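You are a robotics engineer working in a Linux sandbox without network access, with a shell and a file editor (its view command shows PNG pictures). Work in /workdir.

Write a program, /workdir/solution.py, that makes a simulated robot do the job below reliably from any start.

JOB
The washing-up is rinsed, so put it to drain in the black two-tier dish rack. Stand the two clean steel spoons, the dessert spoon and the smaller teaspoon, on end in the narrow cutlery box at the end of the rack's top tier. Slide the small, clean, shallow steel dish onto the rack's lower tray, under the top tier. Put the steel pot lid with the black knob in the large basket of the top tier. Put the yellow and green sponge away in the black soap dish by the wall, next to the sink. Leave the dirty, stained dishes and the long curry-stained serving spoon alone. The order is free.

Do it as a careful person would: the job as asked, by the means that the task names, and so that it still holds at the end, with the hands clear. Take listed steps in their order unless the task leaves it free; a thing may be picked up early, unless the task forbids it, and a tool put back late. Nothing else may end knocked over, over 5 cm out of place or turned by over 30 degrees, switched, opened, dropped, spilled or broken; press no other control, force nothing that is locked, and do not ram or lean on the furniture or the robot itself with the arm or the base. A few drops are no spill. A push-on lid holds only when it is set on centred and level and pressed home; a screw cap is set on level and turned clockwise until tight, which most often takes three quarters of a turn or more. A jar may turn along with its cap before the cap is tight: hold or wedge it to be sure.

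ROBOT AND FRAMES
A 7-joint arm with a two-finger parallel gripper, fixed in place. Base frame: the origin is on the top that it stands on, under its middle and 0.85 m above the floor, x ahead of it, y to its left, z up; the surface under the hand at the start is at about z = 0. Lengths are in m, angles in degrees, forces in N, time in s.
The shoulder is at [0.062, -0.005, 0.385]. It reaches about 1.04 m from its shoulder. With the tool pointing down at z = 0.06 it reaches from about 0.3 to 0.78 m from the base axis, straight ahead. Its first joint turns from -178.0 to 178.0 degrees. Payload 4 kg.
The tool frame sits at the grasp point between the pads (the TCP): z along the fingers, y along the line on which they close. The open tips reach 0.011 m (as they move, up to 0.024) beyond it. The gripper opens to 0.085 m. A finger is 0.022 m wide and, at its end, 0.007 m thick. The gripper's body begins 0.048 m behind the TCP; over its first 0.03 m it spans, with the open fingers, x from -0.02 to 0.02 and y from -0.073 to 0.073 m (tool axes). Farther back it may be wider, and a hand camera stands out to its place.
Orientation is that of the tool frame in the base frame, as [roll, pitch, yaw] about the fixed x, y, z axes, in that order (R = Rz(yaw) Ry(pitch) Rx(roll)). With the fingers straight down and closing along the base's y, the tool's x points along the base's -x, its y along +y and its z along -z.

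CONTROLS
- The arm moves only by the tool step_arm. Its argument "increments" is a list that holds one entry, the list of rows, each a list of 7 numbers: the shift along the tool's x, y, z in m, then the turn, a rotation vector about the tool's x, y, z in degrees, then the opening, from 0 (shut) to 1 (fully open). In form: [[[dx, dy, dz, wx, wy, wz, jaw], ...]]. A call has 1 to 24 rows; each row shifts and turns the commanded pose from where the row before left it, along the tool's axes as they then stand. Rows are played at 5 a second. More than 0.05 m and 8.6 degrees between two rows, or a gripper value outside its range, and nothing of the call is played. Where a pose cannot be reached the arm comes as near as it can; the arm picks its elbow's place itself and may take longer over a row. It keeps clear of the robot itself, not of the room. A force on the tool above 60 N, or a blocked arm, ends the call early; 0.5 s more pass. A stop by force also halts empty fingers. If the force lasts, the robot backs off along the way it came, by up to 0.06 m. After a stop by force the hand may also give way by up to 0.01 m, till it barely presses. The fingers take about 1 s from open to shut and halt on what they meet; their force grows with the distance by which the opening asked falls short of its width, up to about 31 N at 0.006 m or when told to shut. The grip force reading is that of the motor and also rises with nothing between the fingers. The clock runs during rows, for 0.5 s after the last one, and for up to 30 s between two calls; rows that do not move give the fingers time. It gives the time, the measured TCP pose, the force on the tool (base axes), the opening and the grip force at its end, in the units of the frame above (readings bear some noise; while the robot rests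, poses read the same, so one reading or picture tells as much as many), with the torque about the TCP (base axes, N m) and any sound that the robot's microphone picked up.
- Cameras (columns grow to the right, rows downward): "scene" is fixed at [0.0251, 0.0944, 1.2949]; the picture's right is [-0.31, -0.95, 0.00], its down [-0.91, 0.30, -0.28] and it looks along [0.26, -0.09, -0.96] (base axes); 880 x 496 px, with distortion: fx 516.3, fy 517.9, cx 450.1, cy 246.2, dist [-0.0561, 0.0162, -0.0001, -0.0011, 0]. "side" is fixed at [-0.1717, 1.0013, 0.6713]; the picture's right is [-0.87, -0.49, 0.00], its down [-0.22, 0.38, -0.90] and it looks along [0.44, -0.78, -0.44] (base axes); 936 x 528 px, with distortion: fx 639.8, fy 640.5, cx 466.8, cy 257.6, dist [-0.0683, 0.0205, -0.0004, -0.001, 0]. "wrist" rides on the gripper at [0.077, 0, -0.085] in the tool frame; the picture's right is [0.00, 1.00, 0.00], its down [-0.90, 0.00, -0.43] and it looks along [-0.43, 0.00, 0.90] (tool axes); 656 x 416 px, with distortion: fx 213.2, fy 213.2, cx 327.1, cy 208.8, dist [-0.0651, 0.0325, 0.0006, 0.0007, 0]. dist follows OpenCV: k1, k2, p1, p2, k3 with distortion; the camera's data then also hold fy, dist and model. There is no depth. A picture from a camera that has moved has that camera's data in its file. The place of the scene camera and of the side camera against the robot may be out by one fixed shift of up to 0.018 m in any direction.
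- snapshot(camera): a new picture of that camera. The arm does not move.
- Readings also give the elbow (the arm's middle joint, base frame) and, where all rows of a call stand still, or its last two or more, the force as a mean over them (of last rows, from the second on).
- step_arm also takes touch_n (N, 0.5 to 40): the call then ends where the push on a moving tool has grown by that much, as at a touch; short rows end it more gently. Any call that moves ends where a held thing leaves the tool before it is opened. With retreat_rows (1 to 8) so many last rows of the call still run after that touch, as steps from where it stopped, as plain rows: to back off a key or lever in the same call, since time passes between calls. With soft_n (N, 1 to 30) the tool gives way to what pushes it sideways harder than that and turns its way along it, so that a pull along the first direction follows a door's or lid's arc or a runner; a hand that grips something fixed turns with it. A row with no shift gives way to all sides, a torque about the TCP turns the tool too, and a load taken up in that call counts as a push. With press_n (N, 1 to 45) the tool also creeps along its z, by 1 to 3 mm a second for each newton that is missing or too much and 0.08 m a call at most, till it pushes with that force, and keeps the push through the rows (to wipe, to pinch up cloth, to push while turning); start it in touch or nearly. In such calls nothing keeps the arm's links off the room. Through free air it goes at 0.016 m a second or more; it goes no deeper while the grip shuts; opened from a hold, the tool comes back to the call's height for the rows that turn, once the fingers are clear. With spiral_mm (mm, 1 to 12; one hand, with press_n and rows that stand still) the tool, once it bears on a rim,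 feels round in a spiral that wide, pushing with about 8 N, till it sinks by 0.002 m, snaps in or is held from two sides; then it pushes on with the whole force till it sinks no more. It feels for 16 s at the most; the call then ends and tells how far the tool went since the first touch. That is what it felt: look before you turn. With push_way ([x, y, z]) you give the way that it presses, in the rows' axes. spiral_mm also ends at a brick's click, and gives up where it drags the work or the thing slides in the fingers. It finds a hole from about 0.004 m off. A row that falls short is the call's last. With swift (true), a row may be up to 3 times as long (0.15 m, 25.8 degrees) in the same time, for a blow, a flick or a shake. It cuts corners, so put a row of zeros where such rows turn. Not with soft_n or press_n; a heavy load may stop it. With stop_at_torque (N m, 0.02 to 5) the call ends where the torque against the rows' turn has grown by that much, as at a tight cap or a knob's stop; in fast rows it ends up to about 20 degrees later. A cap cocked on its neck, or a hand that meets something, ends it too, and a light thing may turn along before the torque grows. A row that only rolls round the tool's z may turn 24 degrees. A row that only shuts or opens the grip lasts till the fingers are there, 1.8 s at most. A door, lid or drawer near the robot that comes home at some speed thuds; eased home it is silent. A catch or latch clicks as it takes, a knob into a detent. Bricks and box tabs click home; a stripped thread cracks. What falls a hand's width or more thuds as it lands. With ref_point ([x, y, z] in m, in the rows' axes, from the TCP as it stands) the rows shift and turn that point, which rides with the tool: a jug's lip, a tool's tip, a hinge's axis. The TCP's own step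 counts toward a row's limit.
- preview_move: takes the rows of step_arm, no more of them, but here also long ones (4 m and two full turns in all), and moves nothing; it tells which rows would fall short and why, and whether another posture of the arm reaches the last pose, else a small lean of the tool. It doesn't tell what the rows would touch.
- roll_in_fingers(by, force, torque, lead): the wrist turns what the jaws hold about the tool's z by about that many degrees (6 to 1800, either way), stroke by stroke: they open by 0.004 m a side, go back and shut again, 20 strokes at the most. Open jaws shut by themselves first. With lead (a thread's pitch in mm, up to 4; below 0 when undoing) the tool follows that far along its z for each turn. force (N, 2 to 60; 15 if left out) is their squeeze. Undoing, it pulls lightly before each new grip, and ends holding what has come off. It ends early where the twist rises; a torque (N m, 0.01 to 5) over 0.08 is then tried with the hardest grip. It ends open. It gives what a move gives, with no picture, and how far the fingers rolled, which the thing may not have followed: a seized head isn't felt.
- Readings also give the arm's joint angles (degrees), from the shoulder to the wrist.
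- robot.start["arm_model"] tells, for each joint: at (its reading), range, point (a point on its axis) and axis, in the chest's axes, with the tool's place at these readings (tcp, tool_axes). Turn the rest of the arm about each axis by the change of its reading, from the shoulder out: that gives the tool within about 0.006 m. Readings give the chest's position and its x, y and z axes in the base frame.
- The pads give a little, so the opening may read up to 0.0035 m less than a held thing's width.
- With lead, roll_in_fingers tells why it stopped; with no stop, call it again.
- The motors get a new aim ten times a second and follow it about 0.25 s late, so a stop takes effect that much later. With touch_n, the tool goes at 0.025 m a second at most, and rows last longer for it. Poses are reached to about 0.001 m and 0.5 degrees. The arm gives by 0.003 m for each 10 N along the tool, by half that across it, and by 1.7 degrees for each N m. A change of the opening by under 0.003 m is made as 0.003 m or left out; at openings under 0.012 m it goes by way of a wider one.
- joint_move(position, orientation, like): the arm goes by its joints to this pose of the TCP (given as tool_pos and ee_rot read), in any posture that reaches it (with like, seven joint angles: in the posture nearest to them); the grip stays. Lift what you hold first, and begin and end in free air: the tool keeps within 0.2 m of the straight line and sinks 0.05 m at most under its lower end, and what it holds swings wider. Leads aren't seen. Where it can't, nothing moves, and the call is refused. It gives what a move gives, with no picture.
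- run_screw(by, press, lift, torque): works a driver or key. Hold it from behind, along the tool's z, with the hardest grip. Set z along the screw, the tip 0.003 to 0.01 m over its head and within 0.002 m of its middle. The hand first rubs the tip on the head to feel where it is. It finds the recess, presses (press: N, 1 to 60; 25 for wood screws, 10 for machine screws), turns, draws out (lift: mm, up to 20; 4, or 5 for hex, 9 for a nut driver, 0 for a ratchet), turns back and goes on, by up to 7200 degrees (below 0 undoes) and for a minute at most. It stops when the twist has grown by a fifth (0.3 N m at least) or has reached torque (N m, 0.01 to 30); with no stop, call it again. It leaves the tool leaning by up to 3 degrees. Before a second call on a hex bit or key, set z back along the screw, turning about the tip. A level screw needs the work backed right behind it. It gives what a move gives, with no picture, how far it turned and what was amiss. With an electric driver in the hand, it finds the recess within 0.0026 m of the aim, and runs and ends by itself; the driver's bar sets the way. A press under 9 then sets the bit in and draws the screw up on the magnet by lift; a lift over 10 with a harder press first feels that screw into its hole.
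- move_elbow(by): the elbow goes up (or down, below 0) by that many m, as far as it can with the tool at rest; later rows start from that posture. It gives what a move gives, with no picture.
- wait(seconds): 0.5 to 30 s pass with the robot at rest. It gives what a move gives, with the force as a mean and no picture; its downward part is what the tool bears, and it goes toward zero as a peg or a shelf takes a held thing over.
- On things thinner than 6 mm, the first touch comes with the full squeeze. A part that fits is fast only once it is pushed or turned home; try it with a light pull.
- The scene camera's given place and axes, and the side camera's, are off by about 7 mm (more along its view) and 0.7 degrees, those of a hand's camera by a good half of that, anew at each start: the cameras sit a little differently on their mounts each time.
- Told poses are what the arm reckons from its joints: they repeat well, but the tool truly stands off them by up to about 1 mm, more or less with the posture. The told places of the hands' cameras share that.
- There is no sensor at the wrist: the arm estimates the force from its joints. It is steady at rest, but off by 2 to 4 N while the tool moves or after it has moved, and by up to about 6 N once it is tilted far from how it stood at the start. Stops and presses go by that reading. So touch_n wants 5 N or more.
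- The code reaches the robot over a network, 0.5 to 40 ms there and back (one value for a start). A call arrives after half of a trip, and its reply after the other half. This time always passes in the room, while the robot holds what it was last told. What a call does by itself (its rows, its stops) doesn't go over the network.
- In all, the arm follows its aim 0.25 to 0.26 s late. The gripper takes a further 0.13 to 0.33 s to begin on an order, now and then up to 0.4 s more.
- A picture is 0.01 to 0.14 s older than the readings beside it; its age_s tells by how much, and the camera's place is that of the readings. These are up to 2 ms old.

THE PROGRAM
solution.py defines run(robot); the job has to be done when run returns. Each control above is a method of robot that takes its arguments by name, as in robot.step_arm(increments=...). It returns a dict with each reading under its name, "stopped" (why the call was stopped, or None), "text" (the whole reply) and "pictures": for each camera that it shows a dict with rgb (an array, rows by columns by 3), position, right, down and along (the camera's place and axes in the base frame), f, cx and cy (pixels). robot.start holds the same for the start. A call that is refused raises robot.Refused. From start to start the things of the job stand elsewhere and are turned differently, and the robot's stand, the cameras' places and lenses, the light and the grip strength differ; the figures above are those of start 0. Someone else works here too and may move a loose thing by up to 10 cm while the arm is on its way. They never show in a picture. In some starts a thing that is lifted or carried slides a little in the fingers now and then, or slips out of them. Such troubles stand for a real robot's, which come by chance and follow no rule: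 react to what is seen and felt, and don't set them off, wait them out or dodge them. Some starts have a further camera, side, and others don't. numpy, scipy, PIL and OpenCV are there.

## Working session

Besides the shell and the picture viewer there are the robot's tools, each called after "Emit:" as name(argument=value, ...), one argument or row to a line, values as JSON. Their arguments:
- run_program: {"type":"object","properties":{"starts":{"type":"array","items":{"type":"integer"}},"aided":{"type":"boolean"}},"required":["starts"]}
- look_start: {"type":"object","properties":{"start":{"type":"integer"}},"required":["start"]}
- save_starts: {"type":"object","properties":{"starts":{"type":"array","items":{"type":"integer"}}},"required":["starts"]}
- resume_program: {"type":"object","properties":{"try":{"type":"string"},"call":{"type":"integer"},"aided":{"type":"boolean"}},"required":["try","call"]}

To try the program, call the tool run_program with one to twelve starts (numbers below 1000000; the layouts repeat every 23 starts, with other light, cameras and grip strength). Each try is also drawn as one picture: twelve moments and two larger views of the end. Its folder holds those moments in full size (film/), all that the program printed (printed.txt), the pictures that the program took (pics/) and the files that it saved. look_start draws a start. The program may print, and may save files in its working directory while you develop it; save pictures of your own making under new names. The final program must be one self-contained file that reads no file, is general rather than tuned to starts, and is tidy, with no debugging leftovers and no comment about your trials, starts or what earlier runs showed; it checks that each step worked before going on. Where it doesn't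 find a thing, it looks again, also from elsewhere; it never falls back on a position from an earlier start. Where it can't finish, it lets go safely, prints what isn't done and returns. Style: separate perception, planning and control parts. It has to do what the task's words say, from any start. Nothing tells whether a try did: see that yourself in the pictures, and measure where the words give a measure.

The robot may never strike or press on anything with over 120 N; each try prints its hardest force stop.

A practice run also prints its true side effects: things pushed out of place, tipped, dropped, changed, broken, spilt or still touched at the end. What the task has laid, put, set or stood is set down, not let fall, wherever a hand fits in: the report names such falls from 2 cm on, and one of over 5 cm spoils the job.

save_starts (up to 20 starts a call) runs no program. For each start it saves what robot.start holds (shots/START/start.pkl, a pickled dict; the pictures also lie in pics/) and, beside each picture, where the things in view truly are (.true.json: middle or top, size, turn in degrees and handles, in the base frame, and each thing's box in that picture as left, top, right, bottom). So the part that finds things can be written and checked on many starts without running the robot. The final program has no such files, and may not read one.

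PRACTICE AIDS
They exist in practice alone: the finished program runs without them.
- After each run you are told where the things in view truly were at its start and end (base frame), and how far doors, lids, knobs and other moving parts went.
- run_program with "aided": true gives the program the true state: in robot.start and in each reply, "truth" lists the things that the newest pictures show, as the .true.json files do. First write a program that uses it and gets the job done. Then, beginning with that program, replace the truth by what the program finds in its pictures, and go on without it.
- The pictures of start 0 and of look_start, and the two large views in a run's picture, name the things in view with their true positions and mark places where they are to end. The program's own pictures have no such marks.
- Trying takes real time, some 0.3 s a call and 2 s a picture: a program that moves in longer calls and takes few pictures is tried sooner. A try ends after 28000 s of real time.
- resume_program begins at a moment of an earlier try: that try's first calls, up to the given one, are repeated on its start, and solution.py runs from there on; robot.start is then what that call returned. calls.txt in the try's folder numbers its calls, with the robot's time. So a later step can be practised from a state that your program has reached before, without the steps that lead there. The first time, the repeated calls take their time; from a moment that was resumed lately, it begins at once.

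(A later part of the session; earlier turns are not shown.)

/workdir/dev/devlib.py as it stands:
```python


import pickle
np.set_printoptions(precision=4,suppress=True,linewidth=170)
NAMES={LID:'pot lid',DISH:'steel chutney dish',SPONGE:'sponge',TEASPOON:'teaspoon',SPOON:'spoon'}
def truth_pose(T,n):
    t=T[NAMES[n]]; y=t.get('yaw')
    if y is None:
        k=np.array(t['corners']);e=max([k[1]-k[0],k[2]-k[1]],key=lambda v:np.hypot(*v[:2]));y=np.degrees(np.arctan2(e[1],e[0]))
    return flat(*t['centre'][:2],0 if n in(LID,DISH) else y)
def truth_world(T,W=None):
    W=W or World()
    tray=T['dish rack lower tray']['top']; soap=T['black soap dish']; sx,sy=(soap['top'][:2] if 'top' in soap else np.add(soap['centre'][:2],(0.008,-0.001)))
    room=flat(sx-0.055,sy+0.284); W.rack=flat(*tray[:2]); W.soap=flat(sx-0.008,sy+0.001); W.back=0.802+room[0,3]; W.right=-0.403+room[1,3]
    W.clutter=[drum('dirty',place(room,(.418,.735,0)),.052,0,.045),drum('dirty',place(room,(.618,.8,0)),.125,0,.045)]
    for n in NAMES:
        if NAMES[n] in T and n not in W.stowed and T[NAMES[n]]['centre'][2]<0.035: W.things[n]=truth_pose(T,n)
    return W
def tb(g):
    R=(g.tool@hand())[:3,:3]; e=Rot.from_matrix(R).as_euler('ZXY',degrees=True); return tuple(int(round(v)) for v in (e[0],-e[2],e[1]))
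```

View /workdir/dev/m1.png

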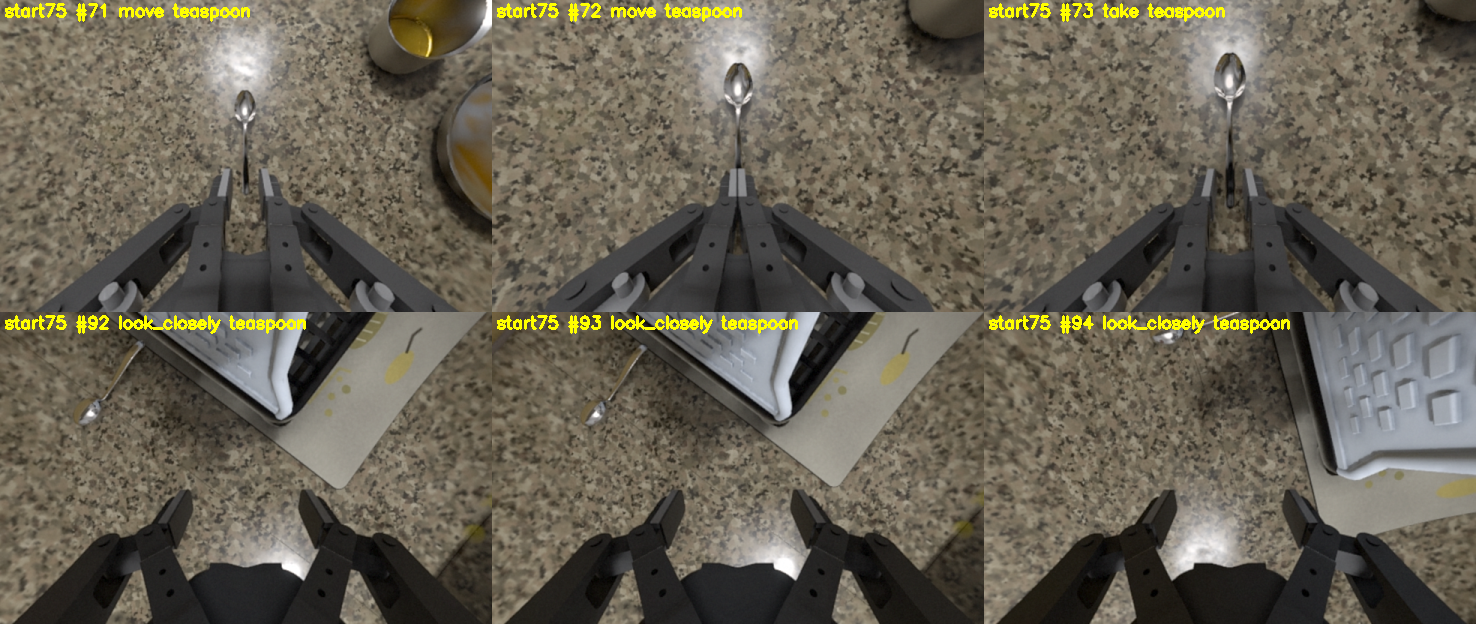

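```bash
cd /workdir; wc -l dev/src/*; cat dev/mk.sh
```

```text
  138 dev/src/00_head.py
  238 dev/src/10_view.py
  256 dev/src/12_things.py
   86 dev/src/14_eye.py
  137 dev/src/20_kin.py
  152 dev/src/22_plan.py
  116 dev/src/24_task.py
  372 dev/src/26_moves.py
  100 dev/src/30_arm.py
  274 dev/src/40_job.py
 1869 total
#!/bin/bash
# mk.sh -> final program; mk.sh dev -> with logging
cd /workdir; cat dev/src/*.py > solution.py
if [ -n "$1" ]; then cat dev/devlib.py dev/log.py >> solution.py; fi
if [ -n "$2" ]; then cat "$2" >> solution.py; fi
python3 -m py_compile solution.py
```

```bash
cd /workdir/dev/src; cat 00_head* 40_job*
```

```text
"""Puts the rinsed washing-up in the dish rack and the sponge in the soap dish.

Perception finds the furniture and the things with the hand's camera, planning chooses grasps and
collision-free motions, and control carries them out and checks each step.
Lengths are in metres and poses are 4 x 4 matrices in the base frame.
"""
import collections
import itertools
from dataclasses import dataclass, field, replace

import cv2
import numpy as np
from scipy.spatial.transform import Rotation as Rot

# Geometry ---------------------------------------------------------------------------------------

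X, Y, Z = np.eye(3)
inv = np.linalg.inv


def unit(v):
    v = np.asarray(v, float)
    return v / np.maximum(np.linalg.norm(v, axis=-1, keepdims=True), 1e-12)


def spin(axis, angle):
    """Rotation matrices about a unit axis by angles in radians (any batch shape)."""
    x, y, z = axis
    k = np.array([[0, -z, y], [z, 0, -x], [-y, x, 0]], float)
    a = np.asarray(angle, float)[..., None, None]
    return np.eye(3) + np.sin(a) * k + (1 - np.cos(a)) * (k @ k)


def frame(position=(0, 0, 0), rotation=np.eye(3)):
    pose = np.eye(4)
    pose[:3, :3], pose[:3, 3] = rotation, position
    return pose


def shift(x=0.0, y=0.0, z=0.0):
    return frame((x, y, z))


def turn(axis, degrees):
    return frame(rotation=spin(axis, np.radians(degrees)))


def flat(x, y, yaw=0.0, z=0.0):
    """The pose of a thing that stands level."""
    return shift(x, y, z) @ turn(Z, yaw)


def yaw_of(pose):
    return np.degrees(np.arctan2(pose[1, 0], pose[0, 0]))


def wrapped(degrees):
    return (degrees + 180) % 360 - 180


def place(pose, points):
    """Points given in a pose's own axes, in the base frame."""
    return np.asarray(points, float) @ pose[:3, :3].T + pose[:3, 3]


def hand(heading=0.0, tilt=0.0, bank=0.0):
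    """The tool's orientation, in degrees. The camera looks toward the heading. A positive tilt swings
    the fingers from straight down toward the heading (camera below), a positive bank to its left."""
    return turn(Z, heading) @ turn(X, bank) @ turn(Y, -tilt) @ np.diag([-1.0, 1.0, -1.0, 1.0])


def between(a, b, step=0.01, degrees=3.0):
    """Evenly spaced poses on the straight way from a to b, without a."""
    move, twist = b[:3, 3] - a[:3, 3], Rot.from_matrix(a[:3, :3].T @ b[:3, :3]).as_rotvec()
    count = int(np.ceil(max(np.linalg.norm(move) / step, np.degrees(np.linalg.norm(twist)) / degrees, 1) - 1e-6))
    return [frame(a[:3, 3] + t * move, a[:3, :3] @ Rot.from_rotvec(t * twist).as_matrix())
            for t in np.arange(1, count + 1) / count]


def through(poses, step=0.01, degrees=3.0):
    """Evenly spaced poses on the straight ways through some poses."""
    return [poses[0]] + [pose for a, b in zip(poses, poses[1:]) for pose in between(a, b, step, degrees)]


def raised(pose, by):
    return shift(z=by) @ pose


def nudge(numbers):
    """The small motions that rows of six numbers stand for: a shift and a rotation vector."""
    motion = np.tile(np.eye(4), (*np.shape(numbers)[:-1], 1, 1))
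    motion[..., :3, 3], motion[..., :3, :3] = numbers[..., :3], Rot.from_rotvec(numbers[..., 3:]).as_matrix()
    return motion


def least(costs, size, rounds, count):
    """Numbers, each of about 0 +- 1, with the least cost, by drawing trials ever closer to the best ones."""
    rng = np.random.default_rng(0)
    middle, shape = np.zeros(size), np.eye(size)
    for _ in range(rounds):
        trials = middle + rng.normal(size=(count, size)) @ np.linalg.cholesky(shape).T
        best = trials[np.argsort(costs(trials))[:count // 6]]
        gain = best.mean(0) - middle
        middle, shape = middle + gain, 0.25 * shape + 0.75 * (np.cov(best.T) + 0.4 * np.outer(gain, gain))
    return middle


# What the things look like ------------------------------------------------------------------------

LID, DISH, SPONGE, TEASPOON, SPOON = "pot lid", "steel dish", "sponge", "teaspoon", "dessert spoon"
LID_RADIUS, LID_HEIGHT, KNOB_RADIUS, KNOB_LEVEL = 0.106, 0.056, 0.018, 0.049
DISH_RADIUS, DISH_HEIGHT = 0.046, 0.03
SPONGE_SIZE = (0.09, 0.06, 0.032)
SPOON_LENGTH = {TEASPOON: 0.14, SPOON: 0.189}
# Stations along a spoon from the handle's end to the bowl's tip: place, half width and height, in lengths.
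SPOON_SHAPE = np.array([[-0.494, 0.018, 0.008], [-0.48, 0.029, 0.008], [-0.42, 0.031, 0.008], [-0.3, 0.028, 0.016],
                        [-0.13, 0.022, 0.048], [0.0, 0.018, 0.069], [0.135, 0.017, 0.09], [0.185, 0.03, 0.08],
                        [0.226, 0.08, 0.072], [0.265, 0.1, 0.069], [0.306, 0.106, 0.068], [0.386, 0.098, 0.068],
                        [0.456, 0.066, 0.07], [0.49, 0.038, 0.072], [0.504, 0.008, 0.073]])
# How a spoon can come to rest: hollow side up, rolled to either side, or upside down.
SPOON_ROLLS = (np.eye(4), turn(X, 17), turn(X, -17))
SPOON_FLIP = {name: shift(z=0.105 * length) @ turn(Y, 4) @ turn(X, 180) for name, length in SPOON_LENGTH.items()}
# The rack, in its own frame: x from its open front to its back, y toward the cutlery box.
RACK, SOAP_DISH = "dish rack", "soap dish"
RACK_HALF, RACK_TOP, TIER_FLOOR, TRAY_FLOOR, RIB_TOP = (0.1455, 0.2455), 0.273, 0.179, 0.033, 0.217
DIVIDER, DIVIDER_TOP, BOX_END, BASKET_MIDDLE = 0.13, 0.2704, 0.229, -0.048
# The middle and the half size of the plain drying mat, which sticks out in front of the rack.
MAT_MIDDLE, MAT_HALF = (-0.054, 0.005), (0.198, 0.25)
# The rim of the fish-shaped soap dish, whose tail points along its x, and the scouring pad in it.
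SOAP_RIM = [(0.146, 0.032), (0.118, 0.055), (0.075, 0.078), (0.03, 0.093), (-0.01, 0.097), (-0.055, 0.088),
            (-0.095, 0.06), (-0.123, 0.025), (-0.155, -0.045), (-0.125, -0.078), (-0.065, -0.093), (0, -0.096),
            (0.065, -0.093), (0.118, -0.078), (0.154, -0.06), (0.143, -0.035), (0.138, -0.003)]
SOAP_TOP, SOAP_PAD = 0.05, flat(0.042, -0.006, 8, 0.016)


def spoon_point(name, along):
    """The point of a spoon's shaft or rim that lies so many lengths from its middle toward its tip."""
    return SPOON_LENGTH[name] * np.array([along, 0, np.interp(along, SPOON_SHAPE[:, 0], SPOON_SHAPE[:, 2])])


# Control: the job ---------------------------------------------------------------------------------

# Where the camera goes to look down on the furniture and the open counter: x, y, z and heading.
FURNITURE_VIEWS = [(0.6, -0.16, 0.6, 180), (0.55, 0.02, 0.55, -110), (0.2, -0.24, 0.42, -150), (0.08, -0.25, 0.42, -150)]
COUNTER_VIEWS = [(0.3, 0.26, 0.3, -100), (0.46, 0.27, 0.3, -130), (0.65, 0.28, 0.3, 180), (0.66, 0.5, 0.3, -150),
                 (0.5, 0.46, 0.3, 160), (0.52, 0.66, 0.3, -140), (0.31, 0.62, 0.3, 180), (0.17, 0.43, 0.3, -170)]
# The same for the mat in front of the rack, counted from the rack's middle.
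MAT_VIEWS = [(-0.18, 0.25, 0.34, 180), (-0.18, 0.1, 0.36, -150), (-0.18, -0.04, 0.36, 180), (-0.18, -0.15, 0.36, -150)]
# Between which openings the fingers stand in a good grip. A spoon that is gripped edge-on is thinner.
GRIP_WIDTH = {LID: (0.015, 0.045), DISH: (0.0005, 0.015), SPONGE: (0.0325, 0.06),
              TEASPOON: (0.0045, 0.015), SPOON: (0.0055, 0.015)}
ORDER = (LID, DISH, SPONGE, SPOON, TEASPOON)


class Job:
    """Looks round, and then puts the things away one by one, checking each step."""
    ATTEMPTS = 16

    def __init__(self, robot):
        self.world = World()
        self.planner = Planner(Kinematics(robot.start), self.world)
        self.strategy = Strategy(self.planner, self.world)
        self.eye = Eye(self.world)
        self.arm = Arm(robot, self.planner)
        self.left = dict.fromkeys(ORDER, "it was not got to")
        self.doubted = None

    def run(self):
        try:
            self.survey()
            for name in ORDER * 2:
                if name in self.left:
                    self.put_away(name)
            self.go_to_view((0.4, 0.25, 0.5), 180)
        except Trouble as trouble:
            print(f"Stopped: {trouble}.")
        for name, reason in self.left.items():
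            print(f"Not done: the {name}, because {reason}.")
        if not self.left:
            print("Everything is put away.")

    # Looking

    def go_to_view(self, eye, heading, target=None):
        """Takes the camera to about a point. Returns False if it cannot get there."""
        postures = self.strategy.viewpoint(np.array(eye), heading, self.arm.joints, target)
        if postures is None:
            return False
        self.arm.travel(postures)
        self.arm.set_opening(FULL_OPENING)
        return True

    def look_from(self, stations, target=None):
        """Views from those of the stations (x, y, z, heading) that can be reached."""
        views = []
        for *eye, heading in stations:
            try:
                if self.go_to_view(eye, heading, target):
                    views.append(self.arm.view())
            except Trouble as trouble:
                print(f"A view is left out: {trouble}.")
        return views

    def look_over(self, stations):
        """The same, where too few views are of no use."""
        views = self.look_from(stations)
        if len(views) < 2:
            raise Trouble("the camera cannot be taken where it is needed")
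        return views

    def survey(self):
        """Calibrates the camera, and finds the furniture, the things and what else is in the way."""
        views = self.look_over(FURNITURE_VIEWS + COUNTER_VIEWS)
        self.eye.calibrate(views)
        self.eye.find_furniture(views)
        if self.world.rack is None or self.world.soap is None:
            more = self.look_over(np.add(FURNITURE_VIEWS, (-0.04, 0.07, 0.03, 40)))
            self.eye.study(more)
            self.eye.find_furniture(more)
        self.eye.leave_out_rack(views)
        for name in ORDER:
            self.eye.find_thing(name, views)
        self.eye.find_clutter(views)

    def search(self, name):
        """Looks for a thing all over the counter and the mat, if need be a second time from elsewhere."""
        stations = list(COUNTER_VIEWS)
        if self.world.rack is not None:
            stations += list(np.add(MAT_VIEWS, (*self.world.rack[:2, 3], 0, 0)))
        for aside in ((0, 0, 0, 0), (0.04, -0.07, -0.04, 35)):
            views = self.look_over(np.add(stations, aside))
            self.eye.study(views)
            if any(self.look_closely(name, guess) for guess in self.eye.guesses(name, views)[:3]):
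                return True
        return False

    def look_closely(self, name, near):
        """Looks for a thing, and for its neighbours, from three sides of a pose. Returns whether it was found."""
        heading = np.degrees(np.arctan2(-near[1, 3], -near[0, 3]))
        eyes = place(flat(*near[:2, 3], yaw_of(near)), [(0, 0.085, 0.2), (0.03, 0, 0.21), (0, -0.085, 0.2)])
        views = self.look_from([(*eye, heading) for eye in eyes], near[:3, 3])
        if len(views) > 1:
            self.eye.study(views)
            for other, pose in list(self.world.things.items()):
                if other != name and np.linalg.norm((pose - near)[:2, 3]) < 0.2:
                    self.eye.find_thing(other, views, pose)
            if self.eye.find_thing(name, views, near):
                return True
        self.world.things.pop(name, None)
        return False

    def locate(self, name):
        """Finds out exactly where a thing lies now. Returns False if it is nowhere on the counter."""
        for _ in range(5):
            if name not in self.world.things and not self.search(name):
                return False
            last = self.world.things[name]
            if self.look_closely(name, last) and np.linalg.norm((self.world.things[name] - last)[:2, 3]) < 0.04:
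                return True
        return name in self.world.things

    def confirm(self, name, pose):
        """Checks that a picture shows a thing at its pose, unless an earlier doubt about that pose proved idle."""
        if self.doubted is not None and np.abs(self.doubted - pose)[:2, 3].max() < 0.003:
            return
        if not self.eye.lies_at(name, self.arm.view(), pose):
            self.doubted = pose
            raise Trouble("it is not seen where it should be")

    # Handling

    def put_away(self, name):
        """Puts a thing in its place, trying anew after each trouble."""
        if (self.world.soap if name == SPONGE else self.world.rack) is None:
            self.left[name] = "its place was not found"
            return
        for _ in range(self.ATTEMPTS):
            try:
                if not self.locate(name):
                    if name not in self.world.stowed:
                        self.left[name] = "it was not found"
                    return
                transfer = self.strategy.plan(name, self.arm.joints)
                if transfer is None:
                    self.left[name] = "the hand cannot get at it"
                    return
                self.move(name, transfer)
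                if transfer.final:
                    self.check_place(name)
                    del self.left[name]
                    return
            except Trouble as trouble:
                print(f"Trouble with the {name}: {trouble}.")
                self.left[name] = str(trouble)

    def check_place(self, name):
        """Checks that a thing is seen in its place, if need be from a little way off."""
        here = self.arm.trail[-1]
        for back, side, up in ((0, 0, 0), (0.02, 0, 0.045), (0.03, 0.04, 0.02), (0.03, -0.04, 0.02)):
            pose = raised(here @ shift(0, side, -back), up)
            if back and not (self.strategy.is_open(self.arm.joints, pose, self.arm.opening) and self.arm.glide(pose)):
                continue
            if self.strategy.is_open(self.arm.joints, pose, FULL_OPENING):
                self.arm.set_opening(FULL_OPENING)
            if self.eye.in_place(name, self.arm.view()):
                return
        raise Trouble("it is not seen in its place")

    def move(self, name, transfer):
        """Carries out a transfer. Whatever happens, the hand is empty and in free air afterwards."""
        pose, grasp = self.world.things[name], transfer.grasp
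        try:
            self.arm.set_opening(grasp.opening)
            self.arm.travel(transfer.postures)
            if not len(self.planner.straight(self.arm.joints, transfer.way, slack=0.01)[0]):
                raise Trouble("the arm did not take the planned posture")
            self.confirm(name, pose)
            (self.drag if transfer.dragged else self.carry)(name, pose, transfer)
        except Trouble:
            self.strategy.misses[name, grasp.kind] += self.world.things.get(name) is pose
            self.back_out(name, pose, grasp)
            raise

    def carry(self, name, pose, transfer):
        """Takes a thing up, carries it to its berth and sets it down."""
        if transfer.final and name in SPOON_LENGTH and pose[2, 2] > 0:
            self.press_flat(pose @ transfer.grasp.tool)
        self.take(name, pose, transfer.grasp)
        self.require(name, self.arm.glide(*transfer.carry))
        self.set_down(name, transfer)
        self.strategy.stagings[name] += not transfer.final

    def require(self, name, went_well=True):
        """Checks that the thing is well in the hand and that a motion went to its end."""
        narrowest, widest = GRIP_WIDTH[name]
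        if not self.arm.holds():
            self.world.things[name] = flat(*self.arm.pose[:2, 3])
            raise Trouble("it is not in the hand")
        if not narrowest < self.arm.width < widest:
            raise Trouble("it is badly gripped")
        if not went_well:
            raise Trouble("something is in its way")

    def drag(self, name, pose, transfer):
        """Presses on a thing with the shut fingers and draws it along the counter."""
        arm, grip = self.arm, pose @ transfer.grasp.tool
        arm.feel_down(grip, 0.016, 0.01)
        if arm.pose[2, 3] > grip[2, 3] + 0.014:
            raise Trouble("the fingers did not come down on it")
        end, clear = transfer.carry
        pressed = raised(arm.trail[-1], -0.0012)
        if not arm.glide(pressed, raised(end, (pressed - grip)[2, 3]), step=0.005, touch=20):
            raise Trouble("something is in its way")
        self.world.things[name] = transfer.berth.way[-1]
        # If the thing has to be drawn once more, another hold is tried.
        self.strategy.misses[name, transfer.grasp.kind] += 1
        arm.glide(clear)

    def press_flat(self, grip):
        """Presses on a spoon's handle with the shut fingers, so that it does not lie rolled to one side."""
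        self.arm.set_opening(0)
        self.arm.feel_down(grip, 0.012, 0.001)
        self.arm.glide(raised(grip, 0.015))

    def take(self, name, pose, grasp):
        """Goes down to a thing, grips it and lifts it. A spoon is gripped with the fingertips on the counter."""
        arm, grip = self.arm, pose @ grasp.tool
        arm.set_opening(grasp.opening)
        if name in SPOON_LENGTH:
            arm.feel_down(grip, 0.006, 0.005)
        else:
            arm.glide(grip, touch=6)
        if arm.pose[2, 3] > grip[2, 3] + 0.005:
            raise Trouble("the fingers met something above it")
        if name != DISH:
            self.confirm(name, pose)
        if name in SPOON_LENGTH:
            arm.glide(raised(arm.trail[-1], -0.001))
        arm.set_opening(grasp.closed, rows=2)
        self.require(name)
        self.require(name, arm.glide(raised(grip, LIFT), step=0.015))

    def set_down(self, name, transfer):
        """Lowers the thing till it touches, lets go and draws the hand back."""
        arm, berth, grasp = self.arm, transfer.berth, transfer.grasp
        *approach, rest = (pose @ grasp.tool for pose in berth.way)
        # The light teaspoon would spring from the fingers if it were pressed onto the floor of the box.
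        arm.feel_down(rest, 0.012, -0.002 if transfer.final and name == TEASPOON else 0.01, by_way_of=approach[1:])
        self.require(name, np.linalg.norm((arm.pose - rest)[:3, 3]) < 0.02)
        if arm.stopped:
            arm.glide(raised(arm.pose, 0.001))
        arm.set_opening(grasp.opening, rows=5)
        del self.world.things[name]
        (self.world.stowed if transfer.final else self.world.things)[name] = berth.way[-1]
        if not arm.glide(*berth.way_out(arm.trail[-1]), step=0.012):
            raise Trouble("the hand met something on its way out")

    def back_out(self, name, pose, grasp):
        """After trouble, lays a held thing back where it was taken from, and brings the hand into free air."""
        arm, spheres = self.arm, np.vstack(hand_spheres(grasp.opening))
        grip = pose @ grasp.tool
        if arm.opening == grasp.closed and arm.holds() and np.abs(arm.pose - grip).max() > 0.02:
            arm.retrace(lambda tool: np.abs(tool - raised(grip, LIFT)).max() < 0.003)
            if arm.holds():
                arm.trail = arm.trail[-1:]
                arm.glide(raised(arm.pose, grip[2, 3] + 0.002 - arm.pose[2, 3]), touch=5)
        arm.set_opening(grasp.opening, rows=3)
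        arm.retrace(lambda tool: self.planner.hand_gap([tool], spheres)[0] > 0.035)


def run(robot):
    Job(robot).run()
```

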